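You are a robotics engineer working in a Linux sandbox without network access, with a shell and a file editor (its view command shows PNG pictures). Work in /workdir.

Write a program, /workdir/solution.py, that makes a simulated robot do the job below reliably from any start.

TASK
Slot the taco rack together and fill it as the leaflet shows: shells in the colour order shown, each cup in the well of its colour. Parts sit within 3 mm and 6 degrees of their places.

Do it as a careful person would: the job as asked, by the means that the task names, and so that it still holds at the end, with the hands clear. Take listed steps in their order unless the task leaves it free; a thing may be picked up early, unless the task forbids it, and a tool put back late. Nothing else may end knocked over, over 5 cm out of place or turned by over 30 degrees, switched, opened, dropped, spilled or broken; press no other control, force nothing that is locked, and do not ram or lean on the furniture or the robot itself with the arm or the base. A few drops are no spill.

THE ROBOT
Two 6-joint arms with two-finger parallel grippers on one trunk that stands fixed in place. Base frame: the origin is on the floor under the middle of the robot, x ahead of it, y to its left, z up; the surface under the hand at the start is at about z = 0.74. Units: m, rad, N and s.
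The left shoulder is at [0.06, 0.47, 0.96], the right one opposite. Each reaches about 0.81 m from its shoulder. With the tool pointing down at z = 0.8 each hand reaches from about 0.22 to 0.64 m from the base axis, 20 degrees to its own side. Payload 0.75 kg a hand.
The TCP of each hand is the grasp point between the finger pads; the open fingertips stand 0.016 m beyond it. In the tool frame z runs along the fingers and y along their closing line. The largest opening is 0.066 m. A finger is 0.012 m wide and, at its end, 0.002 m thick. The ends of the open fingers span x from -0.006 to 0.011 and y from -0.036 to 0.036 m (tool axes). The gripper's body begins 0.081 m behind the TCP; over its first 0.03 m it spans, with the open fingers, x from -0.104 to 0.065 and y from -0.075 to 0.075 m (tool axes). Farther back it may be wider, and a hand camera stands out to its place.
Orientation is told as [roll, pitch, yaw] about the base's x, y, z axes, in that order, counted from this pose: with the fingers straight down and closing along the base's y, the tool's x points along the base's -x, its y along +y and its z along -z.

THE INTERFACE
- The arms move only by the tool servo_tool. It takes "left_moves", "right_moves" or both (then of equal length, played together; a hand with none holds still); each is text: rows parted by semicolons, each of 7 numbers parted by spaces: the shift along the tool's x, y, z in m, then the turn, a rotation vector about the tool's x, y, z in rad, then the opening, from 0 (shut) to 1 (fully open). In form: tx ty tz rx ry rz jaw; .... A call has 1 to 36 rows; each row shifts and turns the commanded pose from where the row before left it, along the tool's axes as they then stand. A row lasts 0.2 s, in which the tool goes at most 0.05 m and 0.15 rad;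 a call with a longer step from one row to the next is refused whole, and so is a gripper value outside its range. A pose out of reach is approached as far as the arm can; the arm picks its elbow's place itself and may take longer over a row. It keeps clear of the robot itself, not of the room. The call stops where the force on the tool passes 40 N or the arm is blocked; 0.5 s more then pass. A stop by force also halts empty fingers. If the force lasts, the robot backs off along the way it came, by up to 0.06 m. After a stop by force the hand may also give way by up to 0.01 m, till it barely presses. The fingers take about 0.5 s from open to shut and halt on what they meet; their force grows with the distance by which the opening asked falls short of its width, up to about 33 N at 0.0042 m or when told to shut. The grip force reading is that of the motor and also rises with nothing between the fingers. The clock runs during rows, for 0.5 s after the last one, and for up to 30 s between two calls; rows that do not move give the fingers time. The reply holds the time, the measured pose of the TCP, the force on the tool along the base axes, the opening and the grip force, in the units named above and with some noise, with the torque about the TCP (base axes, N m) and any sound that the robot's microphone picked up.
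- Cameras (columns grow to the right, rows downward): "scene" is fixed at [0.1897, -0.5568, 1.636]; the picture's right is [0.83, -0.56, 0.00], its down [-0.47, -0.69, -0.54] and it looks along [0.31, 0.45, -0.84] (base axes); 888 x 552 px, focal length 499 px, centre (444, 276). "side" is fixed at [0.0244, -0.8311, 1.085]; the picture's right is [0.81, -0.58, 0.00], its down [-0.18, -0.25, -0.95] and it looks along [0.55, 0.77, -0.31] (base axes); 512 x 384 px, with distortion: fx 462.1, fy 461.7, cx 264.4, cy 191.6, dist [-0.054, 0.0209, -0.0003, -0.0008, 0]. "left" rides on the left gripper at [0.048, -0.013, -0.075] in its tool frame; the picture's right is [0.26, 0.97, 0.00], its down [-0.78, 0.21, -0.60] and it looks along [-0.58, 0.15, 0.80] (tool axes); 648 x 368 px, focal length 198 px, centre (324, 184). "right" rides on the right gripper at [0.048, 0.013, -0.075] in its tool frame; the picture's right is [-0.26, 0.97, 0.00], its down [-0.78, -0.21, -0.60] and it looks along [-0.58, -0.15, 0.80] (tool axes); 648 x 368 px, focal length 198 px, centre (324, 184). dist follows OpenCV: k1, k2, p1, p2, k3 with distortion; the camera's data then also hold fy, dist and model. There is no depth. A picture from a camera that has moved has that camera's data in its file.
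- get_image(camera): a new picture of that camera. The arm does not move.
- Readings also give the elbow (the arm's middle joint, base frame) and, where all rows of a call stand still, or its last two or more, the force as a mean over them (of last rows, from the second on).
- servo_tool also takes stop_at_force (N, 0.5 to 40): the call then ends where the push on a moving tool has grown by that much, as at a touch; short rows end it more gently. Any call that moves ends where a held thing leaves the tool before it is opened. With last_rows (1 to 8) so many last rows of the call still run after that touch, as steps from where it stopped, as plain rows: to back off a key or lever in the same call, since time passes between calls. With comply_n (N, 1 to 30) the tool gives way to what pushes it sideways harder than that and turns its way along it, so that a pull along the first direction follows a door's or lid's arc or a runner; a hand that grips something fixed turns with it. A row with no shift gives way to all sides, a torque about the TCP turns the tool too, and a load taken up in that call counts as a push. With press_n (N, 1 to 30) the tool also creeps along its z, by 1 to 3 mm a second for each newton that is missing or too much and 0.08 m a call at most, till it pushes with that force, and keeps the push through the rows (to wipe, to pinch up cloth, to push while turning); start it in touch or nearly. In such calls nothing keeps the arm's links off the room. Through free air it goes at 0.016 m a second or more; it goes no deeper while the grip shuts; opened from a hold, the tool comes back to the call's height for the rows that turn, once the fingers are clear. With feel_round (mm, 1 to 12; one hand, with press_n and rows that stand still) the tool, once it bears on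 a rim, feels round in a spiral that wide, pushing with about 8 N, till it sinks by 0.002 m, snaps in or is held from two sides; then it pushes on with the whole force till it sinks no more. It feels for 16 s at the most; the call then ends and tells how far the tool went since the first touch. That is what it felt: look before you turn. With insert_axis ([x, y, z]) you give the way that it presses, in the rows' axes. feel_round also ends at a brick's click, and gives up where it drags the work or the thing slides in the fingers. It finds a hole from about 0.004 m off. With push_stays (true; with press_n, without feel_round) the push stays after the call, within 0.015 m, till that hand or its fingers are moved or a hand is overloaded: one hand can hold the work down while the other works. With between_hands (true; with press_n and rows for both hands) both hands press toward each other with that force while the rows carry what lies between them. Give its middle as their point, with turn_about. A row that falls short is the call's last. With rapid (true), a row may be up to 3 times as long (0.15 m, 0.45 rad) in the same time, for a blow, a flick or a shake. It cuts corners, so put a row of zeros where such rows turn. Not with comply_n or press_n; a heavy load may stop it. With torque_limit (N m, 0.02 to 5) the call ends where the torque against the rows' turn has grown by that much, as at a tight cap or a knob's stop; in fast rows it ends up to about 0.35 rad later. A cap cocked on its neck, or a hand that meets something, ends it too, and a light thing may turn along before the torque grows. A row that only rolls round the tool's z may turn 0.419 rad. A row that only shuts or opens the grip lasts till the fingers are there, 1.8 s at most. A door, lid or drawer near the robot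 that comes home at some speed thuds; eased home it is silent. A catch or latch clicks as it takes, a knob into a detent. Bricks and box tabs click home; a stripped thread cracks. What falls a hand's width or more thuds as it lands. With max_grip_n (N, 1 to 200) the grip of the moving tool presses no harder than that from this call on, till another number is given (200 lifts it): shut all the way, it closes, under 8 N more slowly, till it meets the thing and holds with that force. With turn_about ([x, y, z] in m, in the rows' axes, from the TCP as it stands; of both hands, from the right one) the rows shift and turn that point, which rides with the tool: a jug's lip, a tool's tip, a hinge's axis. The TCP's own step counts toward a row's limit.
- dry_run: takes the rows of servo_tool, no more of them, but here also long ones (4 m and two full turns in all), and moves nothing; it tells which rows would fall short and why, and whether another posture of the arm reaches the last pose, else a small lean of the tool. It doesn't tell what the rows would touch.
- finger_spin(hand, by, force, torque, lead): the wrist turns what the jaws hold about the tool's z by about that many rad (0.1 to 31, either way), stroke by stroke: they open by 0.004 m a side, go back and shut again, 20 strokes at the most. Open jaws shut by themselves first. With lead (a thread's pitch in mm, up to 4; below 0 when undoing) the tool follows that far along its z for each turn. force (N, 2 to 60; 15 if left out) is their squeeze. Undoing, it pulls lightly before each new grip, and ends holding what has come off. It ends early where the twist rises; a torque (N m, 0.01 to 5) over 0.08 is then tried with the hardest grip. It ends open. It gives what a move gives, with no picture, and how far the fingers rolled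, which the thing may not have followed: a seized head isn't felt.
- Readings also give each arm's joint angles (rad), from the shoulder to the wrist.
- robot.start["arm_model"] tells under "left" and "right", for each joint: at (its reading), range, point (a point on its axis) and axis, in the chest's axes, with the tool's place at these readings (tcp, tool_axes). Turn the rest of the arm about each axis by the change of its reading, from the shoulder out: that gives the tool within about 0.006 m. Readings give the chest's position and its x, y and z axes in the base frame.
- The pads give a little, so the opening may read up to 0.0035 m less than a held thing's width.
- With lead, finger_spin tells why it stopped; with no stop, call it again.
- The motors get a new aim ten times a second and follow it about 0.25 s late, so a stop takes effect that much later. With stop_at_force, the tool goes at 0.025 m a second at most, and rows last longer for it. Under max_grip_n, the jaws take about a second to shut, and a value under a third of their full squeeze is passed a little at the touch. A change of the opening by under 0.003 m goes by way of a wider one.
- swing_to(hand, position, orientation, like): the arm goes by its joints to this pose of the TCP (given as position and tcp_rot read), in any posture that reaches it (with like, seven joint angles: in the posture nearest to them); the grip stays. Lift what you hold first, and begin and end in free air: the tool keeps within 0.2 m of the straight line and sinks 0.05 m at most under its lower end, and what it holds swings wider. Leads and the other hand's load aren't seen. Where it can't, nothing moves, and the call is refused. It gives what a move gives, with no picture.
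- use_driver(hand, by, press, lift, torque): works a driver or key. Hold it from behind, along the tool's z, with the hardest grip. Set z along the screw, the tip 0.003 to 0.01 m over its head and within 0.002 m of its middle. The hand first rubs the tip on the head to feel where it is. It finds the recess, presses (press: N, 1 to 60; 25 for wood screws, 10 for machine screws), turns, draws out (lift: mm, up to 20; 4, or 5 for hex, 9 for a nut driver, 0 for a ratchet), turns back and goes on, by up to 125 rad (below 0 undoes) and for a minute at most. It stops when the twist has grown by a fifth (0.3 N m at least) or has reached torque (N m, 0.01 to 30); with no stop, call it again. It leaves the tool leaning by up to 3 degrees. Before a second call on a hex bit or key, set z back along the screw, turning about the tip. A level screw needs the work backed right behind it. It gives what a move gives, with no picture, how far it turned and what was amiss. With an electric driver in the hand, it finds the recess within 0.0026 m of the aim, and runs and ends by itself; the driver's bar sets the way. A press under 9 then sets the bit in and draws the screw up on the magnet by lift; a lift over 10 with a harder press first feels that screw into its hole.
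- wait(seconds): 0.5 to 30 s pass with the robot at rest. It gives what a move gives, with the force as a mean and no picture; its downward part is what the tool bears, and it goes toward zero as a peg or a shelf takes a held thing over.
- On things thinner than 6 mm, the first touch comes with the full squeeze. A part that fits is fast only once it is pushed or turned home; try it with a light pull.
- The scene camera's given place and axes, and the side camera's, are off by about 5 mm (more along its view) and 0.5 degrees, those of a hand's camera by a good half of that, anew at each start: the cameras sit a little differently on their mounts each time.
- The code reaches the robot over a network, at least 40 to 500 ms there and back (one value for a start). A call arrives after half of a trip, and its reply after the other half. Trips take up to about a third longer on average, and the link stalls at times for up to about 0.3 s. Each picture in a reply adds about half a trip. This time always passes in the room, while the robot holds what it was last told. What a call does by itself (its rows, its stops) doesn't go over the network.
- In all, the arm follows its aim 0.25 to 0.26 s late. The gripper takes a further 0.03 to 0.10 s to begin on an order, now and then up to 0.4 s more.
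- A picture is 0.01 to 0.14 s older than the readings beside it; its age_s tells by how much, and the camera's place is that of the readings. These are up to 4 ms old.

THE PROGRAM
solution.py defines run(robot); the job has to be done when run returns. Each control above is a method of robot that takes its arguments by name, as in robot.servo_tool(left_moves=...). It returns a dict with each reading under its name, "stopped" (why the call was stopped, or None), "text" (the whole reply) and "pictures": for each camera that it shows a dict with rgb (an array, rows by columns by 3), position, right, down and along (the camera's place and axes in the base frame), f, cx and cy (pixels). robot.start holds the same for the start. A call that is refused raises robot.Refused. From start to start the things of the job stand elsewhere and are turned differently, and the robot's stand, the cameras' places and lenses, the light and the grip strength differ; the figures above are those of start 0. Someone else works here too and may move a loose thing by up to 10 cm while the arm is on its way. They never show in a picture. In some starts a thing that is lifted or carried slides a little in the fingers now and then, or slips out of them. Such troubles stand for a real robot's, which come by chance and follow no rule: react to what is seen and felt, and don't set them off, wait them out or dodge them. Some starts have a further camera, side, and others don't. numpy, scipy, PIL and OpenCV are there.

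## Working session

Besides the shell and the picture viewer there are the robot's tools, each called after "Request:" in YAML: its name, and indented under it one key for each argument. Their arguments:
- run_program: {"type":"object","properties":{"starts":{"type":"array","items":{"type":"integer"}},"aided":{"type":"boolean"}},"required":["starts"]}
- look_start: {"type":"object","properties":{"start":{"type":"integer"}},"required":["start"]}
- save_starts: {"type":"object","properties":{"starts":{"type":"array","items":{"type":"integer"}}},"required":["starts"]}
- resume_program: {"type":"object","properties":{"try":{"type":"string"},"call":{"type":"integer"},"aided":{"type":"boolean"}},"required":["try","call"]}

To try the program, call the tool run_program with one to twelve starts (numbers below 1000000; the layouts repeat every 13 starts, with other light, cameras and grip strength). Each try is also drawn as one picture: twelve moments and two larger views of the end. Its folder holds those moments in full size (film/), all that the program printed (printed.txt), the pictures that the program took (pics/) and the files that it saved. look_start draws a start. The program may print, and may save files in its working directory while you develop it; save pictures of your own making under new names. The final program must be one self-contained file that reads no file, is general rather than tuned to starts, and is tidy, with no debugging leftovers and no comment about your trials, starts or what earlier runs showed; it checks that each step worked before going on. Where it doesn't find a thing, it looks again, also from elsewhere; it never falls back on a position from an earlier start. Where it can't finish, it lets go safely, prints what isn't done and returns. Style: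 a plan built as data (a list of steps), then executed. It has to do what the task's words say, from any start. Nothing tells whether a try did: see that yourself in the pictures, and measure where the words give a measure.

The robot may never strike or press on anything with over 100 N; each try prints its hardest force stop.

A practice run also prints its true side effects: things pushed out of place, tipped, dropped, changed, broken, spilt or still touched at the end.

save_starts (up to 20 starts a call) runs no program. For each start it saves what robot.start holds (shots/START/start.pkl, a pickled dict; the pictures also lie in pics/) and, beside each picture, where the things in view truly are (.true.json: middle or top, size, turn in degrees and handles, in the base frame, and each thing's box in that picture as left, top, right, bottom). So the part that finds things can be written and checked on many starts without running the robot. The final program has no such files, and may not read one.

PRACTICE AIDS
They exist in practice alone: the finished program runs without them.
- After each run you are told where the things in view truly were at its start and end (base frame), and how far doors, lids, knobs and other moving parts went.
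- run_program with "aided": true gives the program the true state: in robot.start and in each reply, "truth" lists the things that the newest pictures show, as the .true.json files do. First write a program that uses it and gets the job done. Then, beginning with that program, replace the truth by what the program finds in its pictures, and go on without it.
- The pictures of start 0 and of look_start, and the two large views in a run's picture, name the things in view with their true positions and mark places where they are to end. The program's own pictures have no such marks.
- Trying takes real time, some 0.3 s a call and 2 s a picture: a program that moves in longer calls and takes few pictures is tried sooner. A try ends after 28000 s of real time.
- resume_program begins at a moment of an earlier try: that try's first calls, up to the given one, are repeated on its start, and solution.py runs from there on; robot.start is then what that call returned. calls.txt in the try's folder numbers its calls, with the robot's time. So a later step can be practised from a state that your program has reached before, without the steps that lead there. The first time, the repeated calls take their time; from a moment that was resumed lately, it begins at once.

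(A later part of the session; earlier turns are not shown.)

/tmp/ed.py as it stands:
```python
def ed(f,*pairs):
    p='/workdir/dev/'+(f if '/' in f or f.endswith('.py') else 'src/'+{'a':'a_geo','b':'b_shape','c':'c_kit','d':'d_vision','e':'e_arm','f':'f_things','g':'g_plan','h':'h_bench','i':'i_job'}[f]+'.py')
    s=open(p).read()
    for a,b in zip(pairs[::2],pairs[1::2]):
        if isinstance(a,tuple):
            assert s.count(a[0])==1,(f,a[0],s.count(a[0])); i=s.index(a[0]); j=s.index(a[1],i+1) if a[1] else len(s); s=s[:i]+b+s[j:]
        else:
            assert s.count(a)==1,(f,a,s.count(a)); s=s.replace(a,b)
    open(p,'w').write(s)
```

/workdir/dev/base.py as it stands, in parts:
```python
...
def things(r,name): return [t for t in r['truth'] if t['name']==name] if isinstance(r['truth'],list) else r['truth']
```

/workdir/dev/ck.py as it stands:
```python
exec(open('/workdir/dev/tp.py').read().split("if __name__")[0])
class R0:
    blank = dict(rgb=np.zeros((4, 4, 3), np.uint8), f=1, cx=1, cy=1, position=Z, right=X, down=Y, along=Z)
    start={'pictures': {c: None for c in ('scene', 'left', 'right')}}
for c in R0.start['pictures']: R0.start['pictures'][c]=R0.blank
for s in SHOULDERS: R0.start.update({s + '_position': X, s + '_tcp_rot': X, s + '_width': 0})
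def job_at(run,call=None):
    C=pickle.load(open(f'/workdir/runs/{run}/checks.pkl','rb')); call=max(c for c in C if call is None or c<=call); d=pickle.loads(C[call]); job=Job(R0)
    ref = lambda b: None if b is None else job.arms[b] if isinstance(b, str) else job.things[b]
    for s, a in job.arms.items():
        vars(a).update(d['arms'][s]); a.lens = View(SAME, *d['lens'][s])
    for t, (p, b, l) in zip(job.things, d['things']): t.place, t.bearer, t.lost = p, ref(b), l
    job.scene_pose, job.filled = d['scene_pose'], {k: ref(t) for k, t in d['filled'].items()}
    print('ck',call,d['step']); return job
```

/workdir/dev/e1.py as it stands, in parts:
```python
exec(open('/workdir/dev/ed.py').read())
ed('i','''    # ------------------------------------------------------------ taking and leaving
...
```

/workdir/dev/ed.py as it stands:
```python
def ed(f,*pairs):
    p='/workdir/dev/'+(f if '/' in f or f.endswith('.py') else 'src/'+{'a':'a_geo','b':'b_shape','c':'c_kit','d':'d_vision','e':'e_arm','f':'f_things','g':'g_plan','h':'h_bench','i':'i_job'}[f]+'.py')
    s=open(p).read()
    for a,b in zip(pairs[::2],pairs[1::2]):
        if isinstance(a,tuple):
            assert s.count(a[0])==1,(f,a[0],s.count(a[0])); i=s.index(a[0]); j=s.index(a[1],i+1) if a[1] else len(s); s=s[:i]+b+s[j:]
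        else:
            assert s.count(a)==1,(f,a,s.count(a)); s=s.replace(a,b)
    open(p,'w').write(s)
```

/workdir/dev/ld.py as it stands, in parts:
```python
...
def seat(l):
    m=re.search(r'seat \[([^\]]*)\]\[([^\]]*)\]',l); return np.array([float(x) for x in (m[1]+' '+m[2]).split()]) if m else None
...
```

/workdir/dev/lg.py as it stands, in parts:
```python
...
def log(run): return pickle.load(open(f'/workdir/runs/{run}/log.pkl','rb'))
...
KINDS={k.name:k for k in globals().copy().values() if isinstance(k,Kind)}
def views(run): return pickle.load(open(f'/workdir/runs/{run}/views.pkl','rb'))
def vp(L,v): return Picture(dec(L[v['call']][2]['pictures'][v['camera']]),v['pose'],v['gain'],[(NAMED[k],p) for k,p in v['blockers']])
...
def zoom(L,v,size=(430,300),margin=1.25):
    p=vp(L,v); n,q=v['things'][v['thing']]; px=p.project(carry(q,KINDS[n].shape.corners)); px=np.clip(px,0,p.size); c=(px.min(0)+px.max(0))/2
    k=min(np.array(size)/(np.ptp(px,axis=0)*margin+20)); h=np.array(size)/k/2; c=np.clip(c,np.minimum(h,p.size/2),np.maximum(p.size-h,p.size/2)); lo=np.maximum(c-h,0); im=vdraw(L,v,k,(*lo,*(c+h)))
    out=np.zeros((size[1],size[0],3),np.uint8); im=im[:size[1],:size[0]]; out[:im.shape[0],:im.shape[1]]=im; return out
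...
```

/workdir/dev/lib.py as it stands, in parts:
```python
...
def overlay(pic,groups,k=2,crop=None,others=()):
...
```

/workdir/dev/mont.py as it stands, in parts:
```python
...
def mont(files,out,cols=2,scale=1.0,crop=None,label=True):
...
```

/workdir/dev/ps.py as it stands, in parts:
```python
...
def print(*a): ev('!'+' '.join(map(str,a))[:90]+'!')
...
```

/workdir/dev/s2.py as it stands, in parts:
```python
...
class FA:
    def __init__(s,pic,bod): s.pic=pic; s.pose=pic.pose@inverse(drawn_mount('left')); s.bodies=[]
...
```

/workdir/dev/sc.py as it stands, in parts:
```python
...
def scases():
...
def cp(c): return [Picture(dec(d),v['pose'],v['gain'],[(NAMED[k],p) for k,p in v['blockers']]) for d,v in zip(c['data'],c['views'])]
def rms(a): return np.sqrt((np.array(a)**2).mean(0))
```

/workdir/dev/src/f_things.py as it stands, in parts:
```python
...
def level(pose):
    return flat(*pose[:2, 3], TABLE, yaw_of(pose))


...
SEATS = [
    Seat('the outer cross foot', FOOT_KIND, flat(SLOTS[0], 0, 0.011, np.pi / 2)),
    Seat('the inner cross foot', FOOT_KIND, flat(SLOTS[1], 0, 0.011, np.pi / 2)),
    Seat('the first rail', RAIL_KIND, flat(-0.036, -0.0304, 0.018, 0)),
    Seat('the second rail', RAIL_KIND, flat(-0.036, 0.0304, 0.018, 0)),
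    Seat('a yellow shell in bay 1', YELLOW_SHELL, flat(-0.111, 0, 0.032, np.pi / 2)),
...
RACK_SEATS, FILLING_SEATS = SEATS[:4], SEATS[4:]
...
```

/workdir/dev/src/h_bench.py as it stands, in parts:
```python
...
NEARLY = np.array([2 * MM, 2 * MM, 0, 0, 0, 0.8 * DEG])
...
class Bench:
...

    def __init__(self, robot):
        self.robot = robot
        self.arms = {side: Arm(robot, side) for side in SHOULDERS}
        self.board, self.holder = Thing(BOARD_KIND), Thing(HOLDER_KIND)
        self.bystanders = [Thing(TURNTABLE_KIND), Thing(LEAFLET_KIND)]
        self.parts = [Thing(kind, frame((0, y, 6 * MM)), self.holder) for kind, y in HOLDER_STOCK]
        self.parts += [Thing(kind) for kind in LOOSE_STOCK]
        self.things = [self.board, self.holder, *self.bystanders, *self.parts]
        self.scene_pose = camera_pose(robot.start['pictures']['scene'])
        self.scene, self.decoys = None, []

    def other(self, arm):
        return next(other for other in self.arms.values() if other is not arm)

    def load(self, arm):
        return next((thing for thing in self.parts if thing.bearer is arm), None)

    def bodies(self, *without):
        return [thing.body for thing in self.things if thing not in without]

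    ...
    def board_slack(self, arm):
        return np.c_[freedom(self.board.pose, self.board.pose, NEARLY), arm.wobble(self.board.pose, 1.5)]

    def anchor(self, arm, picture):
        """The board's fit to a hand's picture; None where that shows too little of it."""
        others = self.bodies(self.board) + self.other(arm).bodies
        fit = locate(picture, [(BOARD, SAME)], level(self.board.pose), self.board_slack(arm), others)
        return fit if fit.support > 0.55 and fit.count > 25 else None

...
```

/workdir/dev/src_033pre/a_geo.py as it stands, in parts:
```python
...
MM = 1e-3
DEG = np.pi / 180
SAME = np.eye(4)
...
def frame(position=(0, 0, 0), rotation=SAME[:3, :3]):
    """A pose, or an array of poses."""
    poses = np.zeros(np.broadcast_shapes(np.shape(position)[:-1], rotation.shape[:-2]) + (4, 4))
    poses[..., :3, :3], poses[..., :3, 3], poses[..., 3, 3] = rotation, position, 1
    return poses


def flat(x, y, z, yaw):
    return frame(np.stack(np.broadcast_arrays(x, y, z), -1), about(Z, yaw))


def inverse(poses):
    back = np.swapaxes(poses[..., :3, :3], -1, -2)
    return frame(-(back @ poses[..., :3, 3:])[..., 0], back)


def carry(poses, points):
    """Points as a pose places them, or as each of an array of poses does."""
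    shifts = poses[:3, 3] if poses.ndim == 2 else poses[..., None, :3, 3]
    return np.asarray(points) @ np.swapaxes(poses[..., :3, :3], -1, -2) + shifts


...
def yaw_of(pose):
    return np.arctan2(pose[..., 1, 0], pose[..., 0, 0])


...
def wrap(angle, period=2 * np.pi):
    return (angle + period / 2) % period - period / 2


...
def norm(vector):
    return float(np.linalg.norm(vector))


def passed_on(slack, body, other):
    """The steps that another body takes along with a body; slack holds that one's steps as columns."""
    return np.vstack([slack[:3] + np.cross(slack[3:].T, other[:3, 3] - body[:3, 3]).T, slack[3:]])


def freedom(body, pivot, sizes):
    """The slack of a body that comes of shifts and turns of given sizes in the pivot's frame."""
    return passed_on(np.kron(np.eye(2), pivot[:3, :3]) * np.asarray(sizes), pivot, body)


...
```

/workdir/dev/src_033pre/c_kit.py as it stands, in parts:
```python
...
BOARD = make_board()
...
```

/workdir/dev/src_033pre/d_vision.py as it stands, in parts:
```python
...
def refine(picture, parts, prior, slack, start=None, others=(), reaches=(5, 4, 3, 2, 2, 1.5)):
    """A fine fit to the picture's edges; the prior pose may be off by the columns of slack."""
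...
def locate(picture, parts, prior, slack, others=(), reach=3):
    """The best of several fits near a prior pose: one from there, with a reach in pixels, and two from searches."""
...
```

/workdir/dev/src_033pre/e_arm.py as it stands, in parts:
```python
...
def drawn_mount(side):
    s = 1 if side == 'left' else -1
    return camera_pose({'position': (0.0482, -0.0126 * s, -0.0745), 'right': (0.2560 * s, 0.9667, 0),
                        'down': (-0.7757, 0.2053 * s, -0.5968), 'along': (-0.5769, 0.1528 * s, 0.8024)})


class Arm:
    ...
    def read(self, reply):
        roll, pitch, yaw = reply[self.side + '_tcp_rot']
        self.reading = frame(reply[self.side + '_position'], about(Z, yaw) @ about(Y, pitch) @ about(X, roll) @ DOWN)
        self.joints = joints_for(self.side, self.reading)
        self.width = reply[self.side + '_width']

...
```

```bash
cd /workdir/dev; export OMP_NUM_THREADS=1 OPENBLAS_NUM_THREADS=1; cat mv.py | head -20; cat s4.py; cat sc.py | head -50; grep "^\[74[0-9]\|^\[750\|^\[626" /workdir/runs/033_start149/notes.txt | cut -c1-220
```

```text
"""python mv.py run [from to]: true moves of things that are not being handled"""
exec(open('/workdir/dev/lg.py').read())
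run=sys.argv[1]; L=log(run); lo,hi=(map(int,sys.argv[2:4]) if len(sys.argv)>3 else (0,9999)); known=[]
notes=open(f'/workdir/runs/{run}/notes.txt').read().split('\n')
ev=[(int(l[1:].split()[0]),l.split('] ',1)[1][:90]) for l in notes if l[:1]=='[' and any(k in l for k in('STEP','SET_IN','let go','lower','PRINT','pick','tug','haul','SOUND','put down'))]
for i,(n,k,r) in enumerate(L):
    if n=='get_image':
        for t in r.get('truth') or []:
            c=np.array(t['centre']); same=[o for o in known if o['name']==t['name'] and norm(np.array(o['centre'])-c)<.012]
            if same:
                o=same[0]; d=(c-o['centre'])*1e3
                if (abs(d).max()>.9 or abs(t['tilt']-o['tilt'])>1) and c[2]<.8045: ev.append((i-.5,'      %s %s d %s yaw %s tilt %s'%(t['name'],t['centre'],d.round(),t['yaw'],t['tilt'])))
                known.remove(o)
            known.append(t)
for c,s in sorted(ev,key=lambda e:e[0]):
    if lo<=c<=hi: print(int(c+.5),s)
exec(open('/workdir/dev/sc.py').read())
want=[a.split(':') for a in sys.argv[1:]]; ims=[]
for c in scases():
    if [c['run'],str(c['call'])] not in want: continue
    want.remove([c['run'],str(c['call'])])
    seat=next(s for s in SEATS if s.name==c['seat'])
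    for p,v in zip(cp(c),c['views']):
        B=[(KINDS[n].shape,q) for n,q in v['things']]; b=B[0][1]; est=B[v['thing']][1]
        tr=b@frame(np.r_[c['true']*1e-3,0])@seat.place; oth=[x for i,x in enumerate(B) if i!=v['thing']]
        px=np.clip(p.project(carry(tr,seat.kind.shape.corners)),0,p.size); cen=(px.min(0)+px.max(0))/2; size=np.array([640,420])
        k=min(min(size/(np.ptp(px,axis=0)*1.2+20)),4); h=size/k/2; cen=np.clip(cen,np.minimum(h,p.size/2),np.maximum(p.size-h,p.size/2)); lo=np.maximum(cen-h,0)
        im=overlay(p,[([(seat.kind.shape,SAME)],tr,(0,255,0)),([(BOARD,SAME)],b,(255,0,255))],k,(*lo,*(cen+h)),oth)
        out=np.zeros((size[1],size[0],3),np.uint8); im=im[:size[1],:size[0]]; out[:im.shape[0],:im.shape[1]]=im
        cv2.putText(out,'%s %d true %s est %s'%(c['run'][-3:],v['call'],c['true'].round(1),c['est'].round(1)),(3,14),0,.5,(0,255,255),1); ims.append(out)
mont(ims,'/workdir/dev/v/a.png',2)
"""seated-shell measurement cases"""
exec(open('/workdir/dev/lg.py').read())
import re,os
BAD={'025_start131','025_start133','025_start136','025_start138','032_start144','032_start146','032_start151'}
def tp_(t): return flat(*t['centre'][:2],t['foot_top_z'][0],t['yaw']*DEG)
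def scases():
    p='/workdir/dev/scases.pkl'; C=pickle.load(open(p,'rb')) if os.path.exists(p) else {}; n0=len(C)
    for f in sorted(glob.glob('/workdir/runs/*/notes.txt')):
        run=f.split('/')[-2]
        if run in C or int(run[:3])<25 or 25<int(run[:3])<31 or run in BAD: continue
        lines=open(f).read().split('\n'); L=log(run); V=views(run); out=[]; step=''
        for i,l in enumerate(lines):
            if ' STEP ' in l: step=l
            m=re.match(r'\[(\d+) \d+s\] SITS (a \w+ shell in bay \d) (\w+)',l)
            if not m: continue
            c=int(m[1]); seat=next(s for s in SEATS if s.name==m[2])
            vs=[v for v in V if c-1<=v['call']<=c and v['tag']=='measure' and v['things'][v['thing']][0]==seat.kind.name and norm((v['things'][0][1]@seat.place)[:2,3]-v['things'][v['thing']][1][:2,3])<.02]
            if not vs: continue
            vs=list({v['call']:v for v in vs}.values()); T=[t for v in vs for t in L[v['call']][2].get('truth') or []]
            B=vs[-1]['things'][0][1]; S=vs[-1]['things'][vs[-1]['thing']][1]
            tb=[t for t in T if t['name']=='taco board']; ts=[t for t in T if t['name']=='taco shell' and norm(t['centre'][:2]-S[:2,3])<.025]
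            if not tb or not ts or ts[0]['tilt']>2: continue
            TB=tp_(tb[0]); TB=TB@HALF_TURNS[1] if abs(wrap(yaw_of(TB)-yaw_of(B)))>2 else TB
            ys=[wrap(t['yaw']*DEG-yaw_of(TB),np.pi) for t in {str(t['centre']):t for t in T}.values() if t['name'] in('notched rail','cross foot') and norm(t['centre'][:2]-B[:2,3])<.2]
            TB=TB@flat(0,0,0,np.clip(np.sum(ys)/(len(ys)+2),-.4*DEG,.4*DEG))
            true=(carry(inverse(TB),ts[0]['centre'])-seat.place[:3,3])[:2]*1e3; est=(carry(inverse(B)@S,seat.kind.middle)-seat.place[:3,3])[:2]*1e3
            prev=' '.join(lines[max(0,i-6):i]); when='review' if 'look the rack' in step else 'after' if 'let go' in prev else 'close' if 'watch' in prev else 'held'
            out.append(dict(run=run,call=c,seat=seat.name,when=when,ok=m[3]=='True',true=true,est=est,views=vs,data=[L[v['call']][2]['pictures'][v['camera']] for v in vs]))
        C[run]=out
    if len(C)>n0: pickle.dump(C,open(p,'wb'))
    return [c for cs in C.values() for c in cs]
def cp(c): return [Picture(dec(d),v['pose'],v['gain'],[(NAMED[k],p) for k,p in v['blockers']]) for d,v in zip(c['data'],c['views'])]
def rms(a): return np.sqrt((np.array(a)**2).mean(0))
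[626 1170s]   meas purple shell 2 sup 0.88 sig 0.71 d [-0.  -0.  -0.2][-0.3 -0.1  0.2] seat [-0.5  1.  -0.2][ 0.1 -0.1 -0.1] T[ 1 -2 -2] y-0 t0 B T[-3 -1 -1] y-0 t0
[626 1170s]   meas purple shell 2 sup 0.92 sig 0.67 d [0.2 0.  0. ][0.1 0.  0.1] seat [-0.2  1.   0. ][0.1 0.  0. ] T[ 1 -2 -1] y-0 t0 B T[-3 -1 -1] y-0 t0
[626 1170s] SITS a purple shell in bay 4 True
[626 1170s] STEP set in the red cup
[626 1170s] pick red cup left cost 0.00 grip 1 [39.9 27.7]
[740 1475s] watch True range 0.22 [-12.3  -3.7  18.4]
[742 1475s]   meas purple shell 2 sup 0.72 sig 0.74 d [-2.4  0.1  0.4][-0.2  0.  -0. ] seat [-2.6  1.   0.4][-0.2  0.  -0. ] T[ 1 -1 -1] y-0 t0 B T[ 0 -3 -1] y-0 t0
[742 1475s]   meas purple shell 2 sup 0.85 sig 0.67 d [-1.8  0.   0. ][-0.  -0.   0.2] seat [-4.5  1.1  0. ][-0.  -0.   0.2] T[-1 -1 -1] y-0 t0 B T[ 0 -3 -1] y-0 t0
[742 1475s] SITS a purple shell in bay 4 False
[746 1497s] watch True range 0.22 [10.8  8.9 17.2]
[748 1506s] watch True range 0.22 [-12.3  -3.6  18.4]
[750 1506s]   meas purple shell 2 sup 0.85 sig 0.74 d [-1.  -0.8  0. ][-0.1 -0.3  0. ] seat [-5.4  0.3  0. ][-0.1 -0.3  0.2] T[-2 -2 -1] y-0 t0 B T[-1 -3  0] y-0 t0
[750 1506s]   meas purple shell 2 sup 0.85 sig 0.66 d [-0.1 -0.1 -0. ][-0.1  0.   0. ] seat [-5.6  0.2 -0. ][-0.1 -0.   0.2] T[-2 -3 -1] y-0 t0 B T[-1 -3  0] y-0 t0
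[750 1506s] SITS a purple shell in bay 4 False
[750 1506s] pick purple shell right cost 0.44 grip 1 [37.  -1.2]
```

```bash
cd /workdir/dev; export OMP_NUM_THREADS=1 OPENBLAS_NUM_THREADS=1; python mv.py 033_start149 620 760 | head -30; cat > /tmp/t4.py <<'E'
exec(open('/workdir/dev/lg.py').read())
run='033_start149'; L=log(run); V=views(run)
for c in (625,626,741,742,749,750):
    print(c,[(t['name'][:9],t['centre'],t['yaw']) for t in L[c][2].get('truth') or [] if t['name'] in('taco board','taco shell') and (t['name']=='taco board' or t['centre'][0]<.39)])
mont([zoom(L,[v for v in V if v['call']==c][-1],size=(640,420),margin=2.2) for c in (625,626,749,750)],'/workdir/dev/v/a.png',2)
E
python /tmp/t4.py
```

```text
620 let go
626 STEP set in the red cup
626 pick red cup left cost 0.00 grip 1 [39.9 27.7]
637 SET_IN
644       salsa cup [0.272, 0.008, 0.794] d [ 0.  0. -1.] yaw -41.0 tilt 1
648       salsa cup [0.275, 0.003, 0.787] d [ 3. -5. -7.] yaw -41.0 tilt 1
649 lower
651       taco board [0.404, -0.025, 0.749] d [1. 0. 0.] yaw 153.0 tilt 0
652 lowered True
652 let go
658       cross foot [0.335, 0.01, 0.772] d [1. 0. 0.] yaw 153.0 tilt 0
658       notched rail [0.422, -0.068, 0.78] d [1. 0. 0.] yaw 153.0 tilt 0
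659 STEP set in the green cup
659 pick green cup left cost 0.00 grip 1 [24.1 15.7]
669 SET_IN
680 lower
682       cross foot [0.537, -0.093, 0.772] d [ 1. -1.  0.] yaw 153.0 tilt 0
682       notched rail [0.449, -0.015, 0.78] d [ 0. -1.  0.] yaw 153.0 tilt 0
682       taco shell [0.459, -0.053, 0.803] d [ 0. -1.  0.] yaw 153.0 tilt 0
682       guacamole cup [0.31, 0.057, 0.778] d [ 3. -5.  1.] yaw 175.0 tilt 0
685       taco board [0.405, -0.026, 0.749] d [ 1. -1.  0.] yaw 153.0 tilt 0
685       cross foot [0.336, 0.009, 0.772] d [ 1. -1.  0.] yaw 153.0 tilt 0
685       notched rail [0.423, -0.07, 0.78] d [ 1. -2.  0.] yaw 153.0 tilt 0
685       cross foot [0.538, -0.094, 0.772] d [ 1. -1.  0.] yaw 153.0 tilt 0
685       notched rail [0.45, -0.016, 0.78] d [ 1. -1.  0.] yaw 153.0 tilt 0
685       taco shell [0.416, -0.03, 0.803] d [ 1. -2.  0.] yaw 153.0 tilt 0
685       taco shell [0.369, -0.009, 0.803] d [ 1. -2.  0.] yaw -27.0 tilt 0
685       taco shell [0.502, -0.078, 0.803] d [ 1. -2.  0.] yaw -27.0 tilt 0
685       taco shell [0.46, -0.054, 0.803] d [ 1. -1.  0.] yaw 153.0 tilt 0
685       guacamole cup [0.308, 0.06, 0.778] d [-2.  3.  0.] yaw 175.0 tilt 1
625 [('taco boar', [0.403, -0.025, 0.749], 153.0), ('taco shel', [0.368, -0.007, 0.803], -27.0)]
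626 [('taco boar', [0.403, -0.025, 0.749], 153.0), ('taco shel', [0.368, -0.007, 0.803], -27.0)]
741 [('taco boar', [0.405, -0.027, 0.749], 153.0), ('taco shel', [0.369, -0.009, 0.803], -27.0)]
742 [('taco boar', [0.405, -0.027, 0.749], 153.0), ('taco shel', [0.369, -0.009, 0.803], -27.0)]
749 [('taco boar', [0.405, -0.027, 0.749], 153.0), ('taco shel', [0.369, -0.009, 0.803], -27.0)]
750 [('taco boar', [0.405, -0.027, 0.749], 153.0), ('taco shel', [0.369, -0.009, 0.803], -27.0)]
```

View /workdir/dev/v/a.png

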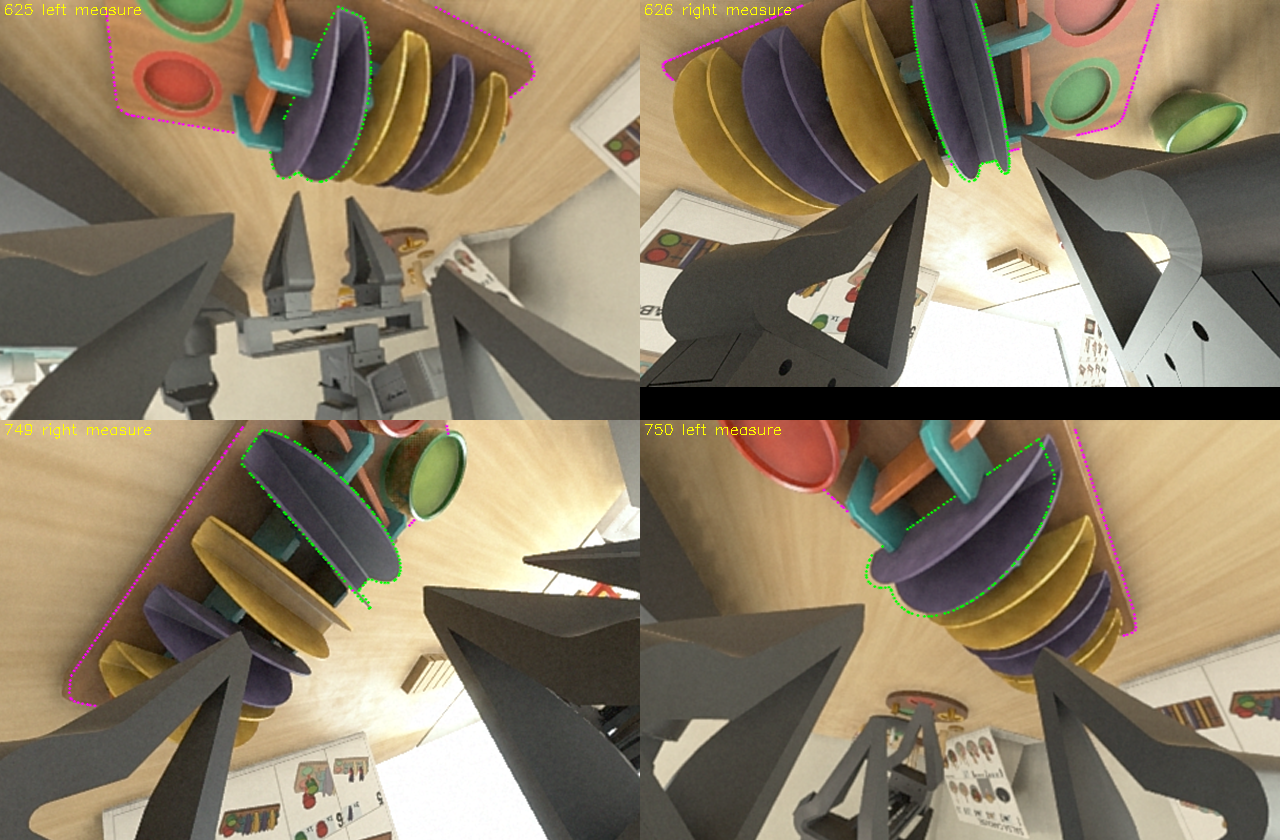

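```bash
cd /workdir/dev; export OMP_NUM_THREADS=1 OPENBLAS_NUM_THREADS=1; cat > /tmp/t4.py <<'E'
exec(open('/workdir/dev/ck.py').read()); exec(open('/workdir/dev/lg.py').read().split('\n',1)[1])
run='033_start149'; L=log(run); V=views(run)
ims=[]
for c in (749,):
    v=[v for v in V if v['call']==c][-1]; p=vp(L,v); B=[(KINDS[n].shape,q) for n,q in v['things']]; b=B[0][1]
    rack=[(s.kind.shape,s.place) for s in RACK_SEATS]
    ims.append(overlay(p,[([(BOARD,SAME)],b,(255,0,255)),(rack,b,(0,255,0))],3,(130,0,560,250),[x for x in B[8:]]+[(BOARD,b)]))
mont(ims,'/workdir/dev/v/a.png',1)
E
python /tmp/t4.py; sed -n 1,35p src/c_kit.py
```

```text
# ---------------------------------------------------------------- the kit, measured in m or mm

TABLE = 0.74
TABLE_FRONT = 0.17
PLATE = 5 * MM
BOARD_SIZE = (0.340, 0.146, 0.018)
BOARD_TOP = BOARD_SIZE[2]
SLOTS = (-0.149, 0.077)
SLOT_SIZE = (6 * MM, 0.102)
WELLS = {'red': (0.1285, 0.035), 'green': (0.1285, -0.035)}
WELL_RADIUS = 0.024
RING_RADIUS = 0.0305


def make_board():
    length, width, _ = BOARD_SIZE
    bend = 0.010
    quarters = circle(bend, count=16)
    outline = np.vstack([np.roll(quarters, 4 - 4 * i, 0)[:5] + corner
                         for i, corner in enumerate(oblong(length - 2 * bend, width - 2 * bend))])
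    lines = []
    for x in SLOTS:
        lines += drawn(oblong(*SLOT_SIZE, (x, 0)), BOARD_TOP, 'dark')
    for colour, centre in WELLS.items():
        lines += drawn(circle(RING_RADIUS, centre), BOARD_TOP, colour)
    return Shape(prism(outline, 0, BOARD_TOP), 'wood', lines, creases=False)


def make_cup(tone):
    profile = [(20.8, 0), (24, 11), (26.6, 27), (28, 40), (25, 40), (24.6, 35)]
    return Shape(skin([at_height(circle(r * MM, count=36), z * MM) for r, z in profile]), tone)
```

View /workdir/dev/v/a.png

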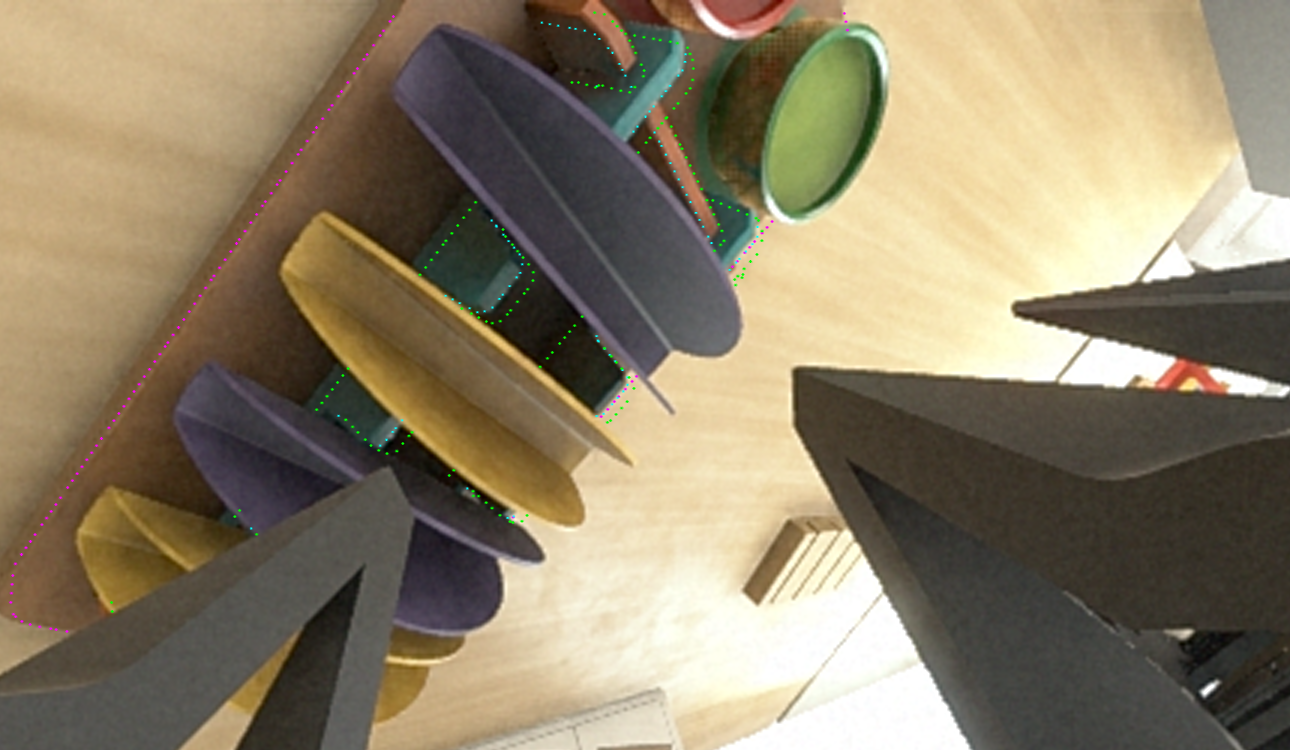

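```bash
cd /workdir/dev; cat s3.py; sed -n 283,300p src/d_vision.py
```

```text
import pickle,numpy as np
np.set_printoptions(linewidth=200,suppress=True,precision=2)
O=pickle.load(open('/tmp/s2_0.pkl','rb'))+pickle.load(open('/tmp/s2_1.pkl','rb')); rms=lambda a:np.sqrt((np.array(a)**2).mean(0))
for w in ('held','after','close','review'):
    o=[x for x in O if x[2]==w]
    if o: print(w,len(o),'old',rms([x[4]-x[3] for x in o]),'new',rms([x[5]-x[3] for x in o]),'sigma',rms([x[6] for x in o]),'gate fails',sum(x[7]==1 for x in o))
S=np.array([x[6][1] for x in O]); Er=np.array([(x[5]-x[3])[1] for x in O])
for lo,hi in ((0,.3),(.3,.45),(.45,.6),(.6,.8),(.8,1.1),(1.1,9)):
    k=(S>=lo)&(S<hi)
    if k.any(): print(lo,hi,k.sum(),rms(Er[k]).round(2),abs(Er[k]).max().round(1))
for x in O:
    if abs(x[5]-x[3]).max()>2.1: print(*x)
def locate(picture, parts, prior, slack, others=(), reach=3):
    """The best of several fits near a prior pose: one from there, with a reach in pixels, and two from searches."""
    rng, reaches = np.random.default_rng(0), (3, 2.5, 2, 2, 1.5, 1.5)
    fits = [refine(picture, parts, prior, slack, None, others, (*range(reach, 3, -1), *reaches))]
    fits += [refine(picture, parts, prior, slack, search(picture, parts, prior, slack, others, rng), others, reaches)
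             for _ in range(2)]
    return max(fits, key=lambda fit: fit.count * fit.support)


def clipped(polygon, near=0.015):
    """What is left of a polygon, in a camera's frame, ahead of that camera."""
    kept = []
    for a, b in zip(polygon, np.roll(polygon, -1, 0)):
        if a[2] > near:
            kept.append(a)
        if (a[2] > near) != (b[2] > near):
            kept.append(a + (b - a) * (near - a[2]) / (b[2] - a[2]))
    return np.array(kept)
```

```bash
cd /workdir/dev; cat s2.py
```

```text
exec(open('/workdir/dev/sc.py').read())
import types
class FA:
    def __init__(s,pic,bod): s.pic=pic; s.pose=pic.pose@inverse(drawn_mount('left')); s.bodies=[]
    def look(s): return s.pic
    wobble=Arm.wobble
def remeasure(c,rng=None):
    v=c['views'][-1]; job=Job.__new__(Job); job.things=[Thing(KINDS[n],p) for n,p in v['things']]; job.board=job.things[0]
    for t in job.things[1:]: t.put(t.pose,job.board)
    th=job.things[v['thing']]; P=cp(c); arms=[FA(p,None) for p in P]; job.other=lambda a: types.SimpleNamespace(bodies=[])
    seat=next(s for s in SEATS if s.name==c['seat'])
    if rng is not None: th.place=th.place@frame((rng.normal(0,1.2e-3),rng.normal(0,.7e-3),0))
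    pics=job.pictures_of_rack(arms); last=[]
    m=job.measure; job.measure=lambda *a: (last.append(m(*a)),last[-1])[1]
    ok=job.sits(th,seat,pics); B=job.board.pose
    return (carry(inverse(B)@th.pose,seat.kind.middle)-seat.place[:3,3])[:2]*1e3, np.linalg.norm(B[:3,:3].T@last[-1].slack[:3],axis=1)[:2]*1e3, len(last)
if __name__=='__main__':
    C=scases()[int(sys.argv[1])::2]; rng=np.random.default_rng(0); out=[]
    for c in C:
        try: out.append((c['run'],c['call'],c['when'],c['true'],c['est'],*remeasure(c,rng)))
        except Exception as e: print(c['run'],c['call'],repr(e))
    pickle.dump(out,open('/tmp/s2_%s.pkl'%sys.argv[1],'wb'))
```

```bash
cd /workdir/dev; export OMP_NUM_THREADS=1 OPENBLAS_NUM_THREADS=1; cat > /tmp/e.py <<'E'
exec(open('/workdir/dev/ed.py').read())
ed('h', """        self.scene, self.decoys = None, []
""", """        self.scene, self.decoys, self.filled = None, [], {}
""",
('''        """The board's fit to a hand's picture''', "        return fit if fit.support > 0.55"),
'''        """The fit of the board, with the rack once that stands, to a hand's picture; None where that shows too little."""
        rack = RACK_SEATS if all(seat.name in self.filled for seat in RACK_SEATS) else []
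        parts = [(BOARD, SAME), *((seat.kind.shape, seat.place) for seat in rack)]
        others = self.bodies(self.board, *(self.filled[seat.name] for seat in rack)) + self.other(arm).bodies
        fit = locate(picture, parts, level(self.board.pose), self.board_slack(arm), others)
''')
ed('i', """    def __init__(self, robot):
        super().__init__(robot)
        self.filled = {}

""", '''    """The steps of the job, and the ways of handling things that they are made of."""

''')
ed('s2.py', "    th=job.things[v['thing']];", """    job.filled={s.name:min((t for t in job.things if t.kind is s.kind),key=lambda t:norm(t.place[:3,3]-s.place[:3,3])) for s in RACK_SEATS} if os.environ.get('RACK')=='1' else {}
    th=job.things[v['thing']];""")
E
python /tmp/e.py; python -c "exec(open('sc.py').read()); print(len(scases()))"; for r in 0 1; do (RACK=$r python s2.py 0 & RACK=$r python s2.py 1; wait); python s3.py; done
```

```text
256
held 118 old [1.13 1.39] new [0.83 1.21] sigma [0.54 0.56] gate fails 3
after 66 old [0.78 1.14] new [0.89 1.19] sigma [0.56 0.57] gate fails 1
close 14 old [0.58 2.37] new [0.58 2.37] sigma [0.46 0.72] gate fails 0
review 58 old [1.09 1.08] new [1.16 1.11] sigma [0.65 0.61] gate fails 1
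0.3 0.45 70 1.06 5.3
0.45 0.6 120 1.09 4.9
0.6 0.8 50 1.71 4.3
0.8 1.1 14 1.78 2.9
1.1 9 2 1.57 2.0
025_start130 431 held [ 0.01 -2.38] [-1.06 -0.09] [-0.69 -0.11] [0.63 0.67] 2
025_start130 488 held [-0.51 -2.1 ] [-0.75 -0.11] [-0.93  0.36] [0.63 0.67] 2
025_start139 481 held [0.82 1.72] [-0.05 -0.15] [ 0.73 -1.23] [0.58 0.9 ] 2
031_start154 397 held [-1.11  3.24] [-1.82 -0.22] [-2.25  0.99] [0.79 0.99] 1
032_start143 618 review [-1.45 -2.89] [-3.17 -0.85] [-3.8  -1.09] [0.71 0.58] 2
032_start147 352 held [ 0.08 -3.65] [-6.58 -3.58] [-2.45 -3.68] [0.69 0.4 ] 2
032_start149 412 held [ 1.18 -2.76] [3.35 0.95] [ 2.36 -0.46] [0.49 0.61] 2
032_start149 434 after [-1.05 -2.77] [0.32 0.27] [-0.56  0.1 ] [0.49 0.66] 2
032_start153 700 review [-0.02 -0.06] [ 0.62 -0.7 ] [2.58 0.15] [0.71 0.54] 2
032_start155 416 after [-1.32  5.74] [-0.79  2.41] [-0.94  3.31] [0.48 0.85] 2
032_start156 396 held [-0.66 -0.65] [2.45 1.69] [1.86 1.29] [0.82 0.74] 2
032_start156 685 review [-0.3   1.51] [ 1.7  -0.17] [ 1.88 -0.39] [0.61 0.44] 2
033_start149 742 close [1.25 0.31] [1.09 4.45] [1.04 5.2 ] [0.44 0.48] 2
025_start130 334 held [ 1.23 -0.51] [1.71 1.33] [1.78 1.6 ] [0.67 0.56] 2
025_start130 437 after [ 0.01 -2.38] [-0.74 -0.66] [-2.09  0.74] [0.62 0.62] 2
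025_start130 494 after [-0.51 -2.1 ] [-1.06 -0.52] [-1.52  1.23] [0.67 0.68] 2
025_start130 709 review [ 0.34 -1.54] [-1.66 -3.68] [-0.51 -3.9 ] [0.59 0.44] 2
031_start145 451 held [-1.04  1.92] [-0.32 -1.45] [-0.48 -0.33] [0.46 0.69] 2
031_start145 540 held [-2.15  8.64] [-2.07  4.5 ] [-1.87  4.32] [0.53 0.67] 1
031_start154 412 held [0.66 7.1 ] [-0.57  3.78] [-0.52  4.23] [0.67 0.67] 1
031_start154 436 after [-0.42  1.37] [ 0.13 -0.35] [-1.72 -0.98] [0.59 0.49] 2
031_start154 652 review [-1.36  0.89] [-0.54  2.01] [-0.51  4.14] [0.55 0.7 ] 2
032_start143 343 after [ 0.53 -1.2 ] [1.41 0.5 ] [3.03 1.19] [0.74 0.62] 2
032_start143 444 held [ 0.52 -2.54] [ 2.78 -0.93] [ 3.05 -1.39] [0.61 0.57] 2
032_start150 383 held [-2.04 -5.48] [-0.4  -6.34] [-2.37 -8.03] [0.52 0.54] 2
032_start155 410 held [-1.32  5.74] [-0.4   1.87] [-0.43  3.18] [0.48 0.76] 2
032_start156 411 held [-1.49 -1.8 ] [2.83 1.19] [2.34 1.1 ] [0.83 0.74] 2
032_start156 685 review [-2.72 -2.19] [ 0.1  -1.74] [-0.35 -1.64] [0.78 0.57] 2
032_start156 685 review [0.34 0.91] [0.74 1.7 ] [2.74 1.59] [0.71 0.57] 2
033_start149 750 close [1.25 0.31] [0.2  5.58] [0.11 5.6 ] [0.44 0.45] 2
Still running in the background as job /tmp/bash_jobs.1000/d82fa24c6da9 (pid 21968).
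```

```bash
tail -n +41 /tmp/bash_jobs.1000/d82fa24c6da9/stdout
```

```text
held 118 old [1.13 1.39] new [1.01 1.17] sigma [0.53 0.53] gate fails 2
after 66 old [0.78 1.14] new [0.96 1.05] sigma [0.56 0.53] gate fails 1
close 14 old [0.58 2.37] new [0.97 1.16] sigma [0.35 0.67] gate fails 0
review 58 old [1.09 1.08] new [1.29 1.24] sigma [0.57 0.54] gate fails 1
0 0.3 6 0.44 0.9
0.3 0.45 113 0.96 2.5
0.45 0.6 93 1.12 2.8
0.6 0.8 29 1.79 4.4
0.8 1.1 12 1.38 2.3
1.1 9 3 1.35 2.0
025_start130 488 held [-0.51 -2.1 ] [-0.75 -0.11] [-1.9   0.91] [0.74 0.77] 2
025_start139 310 held [0.37 1.16] [-0.24  0.68] [-2.04  1.68] [0.7  0.57] 2
025_start139 481 held [0.82 1.72] [-0.05 -0.15] [-1.53  0.99] [1.37 1.15] 2
025_start140 404 after [-0.16  0.7 ] [0.66 1.68] [1.97 1.79] [0.56 0.46] 2
025_start140 566 review [-0.53 -1.05] [ 0.23 -2.6 ] [ 0.64 -3.3 ] [0.31 0.35] 2
031_start145 457 after [-1.04  1.92] [-0.24 -1.51] [-0.62 -0.34] [0.42 0.9 ] 2
031_start145 791 review [-1.02  0.05] [1.27 1.21] [1.22 0.96] [0.43 0.38] 2
031_start154 397 held [-1.11  3.24] [-1.82 -0.22] [-3.28 -0.49] [0.68 0.69] 2
032_start143 618 review [-2.42 -1.72] [-0.18 -0.29] [ 0.04 -0.21] [0.73 0.54] 2
032_start147 352 held [ 0.08 -3.65] [-6.58 -3.58] [-2.7  -4.32] [0.72 0.45] 2
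032_start147 476 after [0.89 0.51] [-1.2   1.29] [-1.63  0.51] [0.58 0.34] 2
032_start149 412 held [ 1.18 -2.76] [3.35 0.95] [ 2.4  -0.27] [0.44 0.6 ] 2
032_start149 434 after [-1.05 -2.77] [0.32 0.27] [-0.87 -0.  ] [0.41 0.59] 2
032_start153 700 review [-0.02 -0.06] [ 0.62 -0.7 ] [ 3.01 -0.11] [0.65 0.53] 2
032_start155 416 after [-1.32  5.74] [-0.79  2.41] [-1.34  3.58] [0.42 0.93] 2
032_start156 396 held [-0.66 -0.65] [2.45 1.69] [1.97 0.71] [0.8  0.65] 2
032_start156 685 review [-0.3   1.51] [ 1.7  -0.17] [ 1.8  -0.13] [0.43 0.37] 2
025_start130 437 after [ 0.01 -2.38] [-0.74 -0.66] [-1.93 -0.14] [0.59 0.52] 2
025_start130 494 after [-0.51 -2.1 ] [-1.06 -0.52] [-1.8   0.29] [0.61 0.51] 2
025_start130 709 review [ 0.34 -1.54] [-1.66 -3.68] [ 1.19 -4.05] [0.52 0.4 ] 2
025_start139 646 review [1.14 0.86] [-0.57  0.37] [-1.07  1.49] [0.58 0.48] 2
025_start140 557 review [-0.53 -1.05] [-0.02 -2.92] [-0.02 -3.37] [0.39 0.36] 2
031_start145 451 held [-1.04  1.92] [-0.32 -1.45] [-0.64 -0.76] [0.4  0.66] 2
031_start145 540 held [-2.15  8.64] [-2.07  4.5 ] [-1.89  4.29] [0.5  0.65] 1
031_start145 791 review [-0.96 -2.21] [ 0.48 -2.82] [ 1.54 -1.67] [0.33 0.45] 2
031_start154 412 held [0.66 7.1 ] [-0.57  3.78] [-1.74  4.  ] [0.63 0.66] 2
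031_start154 436 after [-0.42  1.37] [ 0.13 -0.35] [-1.92 -0.94] [0.53 0.42] 2
031_start154 652 review [-1.36  0.89] [-0.54  2.01] [-0.21  3.92] [0.4  0.63] 2
032_start143 343 after [ 0.53 -1.2 ] [1.41 0.5 ] [ 2.92 -0.28] [0.59 0.38] 2
032_start143 404 held [-0.18  0.06] [-0.4 -1.3] [-0.29 -2.1 ] [0.41 0.54] 2
032_start143 444 held [ 0.52 -2.54] [ 2.78 -0.93] [ 2.93 -2.56] [0.59 0.45] 2
032_start143 618 review [-1.16 -0.11] [-1.66 -2.05] [ 1.03 -2.02] [0.43 0.36] 2
032_start156 411 held [-1.49 -1.8 ] [2.83 1.19] [2.36 0.19] [0.8  0.64] 2
032_start156 685 review [0.34 0.91] [0.74 1.7 ] [2.71 1.81] [0.61 0.54] 2
```

```bash
cd /workdir/dev; export OMP_NUM_THREADS=1 OPENBLAS_NUM_THREADS=1; cat > s5.py <<'E'
"""per-picture unshrunk errors, from the truth, with several anchors"""
exec(open('/workdir/dev/sc.py').read())
if len(sys.argv)>2: exec(open(sys.argv[2]).read())
RACK=[(s.kind.shape,s.place) for s in RACK_SEATS]
def one(c,p,v):
    B=[(KINDS[n].shape,q) for n,q in v['things']]; b=B[0][1]; seat=next(s for s in SEATS if s.name==c['seat']); me=v['thing']
    plates=[i for i,(n,q) in enumerate(v['things']) if n in('cross foot','notched rail')]
    hand=p.pose@inverse(drawn_mount(v['camera'])); slack=np.c_[freedom(b,b,NEARLY),freedom(b,hand,[.7*MM]*3+[.25*DEG]*3)*1.5]
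    tr=frame(np.r_[c['true']*1e-3,0])@seat.place
    if abs(wrap(yaw_of(inverse(b)@B[me][1])-yaw_of(tr),np.pi))<.2: tr=tr@flat(0,0,0,wrap(yaw_of(inverse(b)@B[me][1])-yaw_of(tr),np.pi))
    pose=b@tr; f=refine(p,[(seat.kind.shape,SAME)],pose,np.c_[freedom(pose,pose,[4*MM,4*MM,0,2*DEG,0,1*DEG]),freedom(pose,pose,[0,0,1e-5,0,0,0])],None,[x for i,x in enumerate(B) if i!=me],(5,4,3,2,2,1.5,1.5))
    out=dict(run=c['run'],call=v['call'],case=c['call'],when=c['when'],seat=c['seat'],true=c['true'],cam=carry(inverse(b@frame(tr[:3,3])),p.pose[:3,3]),sup=f.support,n=f.count,own=norm(hand[:3,3]-pose[:3,3])<.13)
    for name,parts in (('board',[(BOARD,SAME)]),('both',[(BOARD,SAME)]+RACK),('rack',RACK)):
        oth=[x for i,x in enumerate(B) if not(i==0 and name!='rack') and not(i in plates and name!='board')]
        a=refine(p,parts,b,slack,None,oth,(5,4,3,2,2,1.5,1.5)); pose=a.pose@tr
        f=refine(p,[(seat.kind.shape,SAME)],pose,freedom(pose,pose,[4*MM,4*MM,1e-5,2*DEG,1e-4,1*DEG]),None,[x for i,x in enumerate(B) if i!=me],(5,4,3,2,2,1.5,1.5))
        e=(carry(inverse(a.pose)@f.pose,seat.kind.middle)-carry(tr,seat.kind.middle))*1e3
        sg=np.linalg.norm(b[:3,:3].T@np.c_[f.slack,passed_on(a.slack,a.pose,pose)][:3],axis=1)*1e3
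        out[name]=(e,sg,a.support,a.count,f.support,f.count)
    return out
if __name__=='__main__':
    O=[]; seen=set()
    for c in scases()[int(sys.argv[1])::2]:
        if abs(c['true']).max()>5: continue
        for p,v in zip(cp(c),c['views']): O.append(one(c,p,v))
    pickle.dump(O,open('/tmp/s5_%s.pkl'%sys.argv[1],'wb'))
E
cat > s6.py <<'E'
import pickle,numpy as np
np.set_printoptions(linewidth=200,suppress=True,precision=2)
O=pickle.load(open('/tmp/s5_0.pkl','rb'))+pickle.load(open('/tmp/s5_1.pkl','rb')); rms=lambda a:np.sqrt((np.array(a)**2).mean(0))
for name in ('board','both','rack'):
    print(name)
    o=[x for x in O if x[name][4]>.55 and x[name][2]>.5 and x[name][5]>15]
    E=np.array([x[name][0] for x in o]); S=np.array([x[name][1] for x in o]); C=np.array([x['cam'] for x in o]); own=np.array([x['own'] for x in o])
    t=C[:,1]/np.hypot(C[:,0],C[:,2])
    for lab,k0 in (('own',own),('watch',~own)):
      for lo,hi in ((0,.2),(.2,.4),(.4,.7),(.7,1.1),(1.1,9)):
        k=k0&(abs(t)>=lo)&(abs(t)<hi)
        if k.sum()>2: e=E[k,1]*np.sign(t[k]); print('  %s |t| %.1f-%.1f n %d toward-camera mean %.2f sd %.2f mad %.2f sig %.2f | across rms %.2f'%(lab,lo,hi,k.sum(),e.mean(),e.std(),1.48*np.median(abs(e-np.median(e))),np.median(S[k,1]),rms(E[k,0])))
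E
time (python s5.py 0 & python s5.py 1; wait); python s6.py
```

```text
board
  own |t| 0.2-0.4 n 70 toward-camera mean 0.06 sd 0.83 mad 0.93 sig 0.60 | across rms 0.58
  own |t| 0.4-0.7 n 61 toward-camera mean 0.17 sd 0.93 mad 1.10 sig 0.61 | across rms 0.56
  own |t| 0.7-1.1 n 18 toward-camera mean -0.12 sd 0.82 mad 0.51 sig 0.70 | across rms 0.48
  own |t| 1.1-9.0 n 4 toward-camera mean 0.45 sd 0.59 mad 0.54 sig 0.70 | across rms 0.47
  watch |t| 0.0-0.2 n 17 toward-camera mean -0.28 sd 0.85 mad 0.90 sig 0.58 | across rms 2.03
  watch |t| 0.2-0.4 n 53 toward-camera mean 0.03 sd 0.89 mad 0.98 sig 0.75 | across rms 1.76
  watch |t| 0.4-0.7 n 56 toward-camera mean -0.37 sd 1.23 mad 0.60 sig 0.94 | across rms 1.21
  watch |t| 0.7-1.1 n 104 toward-camera mean -0.06 sd 1.10 mad 1.20 sig 1.01 | across rms 1.08
  watch |t| 1.1-9.0 n 66 toward-camera mean 0.64 sd 1.53 mad 1.14 sig 1.17 | across rms 0.80
both
  own |t| 0.2-0.4 n 63 toward-camera mean 0.27 sd 0.99 mad 0.95 sig 0.53 | across rms 0.66
  own |t| 0.4-0.7 n 60 toward-camera mean 0.30 sd 1.04 mad 1.22 sig 0.56 | across rms 0.63
  own |t| 0.7-1.1 n 21 toward-camera mean 0.36 sd 0.85 mad 0.87 sig 0.58 | across rms 0.53
  own |t| 1.1-9.0 n 4 toward-camera mean 0.87 sd 0.46 mad 0.57 sig 0.64 | across rms 0.61
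  watch |t| 0.0-0.2 n 18 toward-camera mean -0.20 sd 0.90 mad 0.95 sig 0.44 | across rms 1.54
  watch |t| 0.2-0.4 n 51 toward-camera mean -0.02 sd 0.88 mad 1.00 sig 0.60 | across rms 1.81
  watch |t| 0.4-0.7 n 54 toward-camera mean -0.38 sd 0.78 mad 0.72 sig 0.82 | across rms 1.31
  watch |t| 0.7-1.1 n 104 toward-camera mean -0.19 sd 1.22 mad 1.31 sig 0.83 | across rms 1.11
  watch |t| 1.1-9.0 n 66 toward-camera mean 0.61 sd 1.70 mad 1.33 sig 1.04 | across rms 0.88
rack
  own |t| 0.2-0.4 n 51 toward-camera mean 0.33 sd 1.25 mad 1.43 sig 0.55 | across rms 0.85
  own |t| 0.4-0.7 n 46 toward-camera mean 0.29 sd 1.06 mad 1.29 sig 0.60 | across rms 0.76
  own |t| 0.7-1.1 n 15 toward-camera mean 0.83 sd 0.82 mad 0.80 sig 0.58 | across rms 0.62
  watch |t| 0.0-0.2 n 16 toward-camera mean -0.21 sd 1.16 mad 1.09 sig 0.49 | across rms 1.38
  watch |t| 0.2-0.4 n 48 toward-camera mean -0.45 sd 0.84 mad 0.92 sig 0.85 | across rms 2.15
  watch |t| 0.4-0.7 n 55 toward-camera mean -0.28 sd 0.82 mad 0.85 sig 0.96 | across rms 1.44
  watch |t| 0.7-1.1 n 104 toward-camera mean -0.15 sd 1.33 mad 1.49 sig 0.99 | across rms 1.21
  watch |t| 1.1-9.0 n 66 toward-camera mean 0.76 sd 1.75 mad 1.48 sig 1.16 | across rms 0.90
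real	2m43.061s
user	5m15.522s
sys	0m0.819s
```

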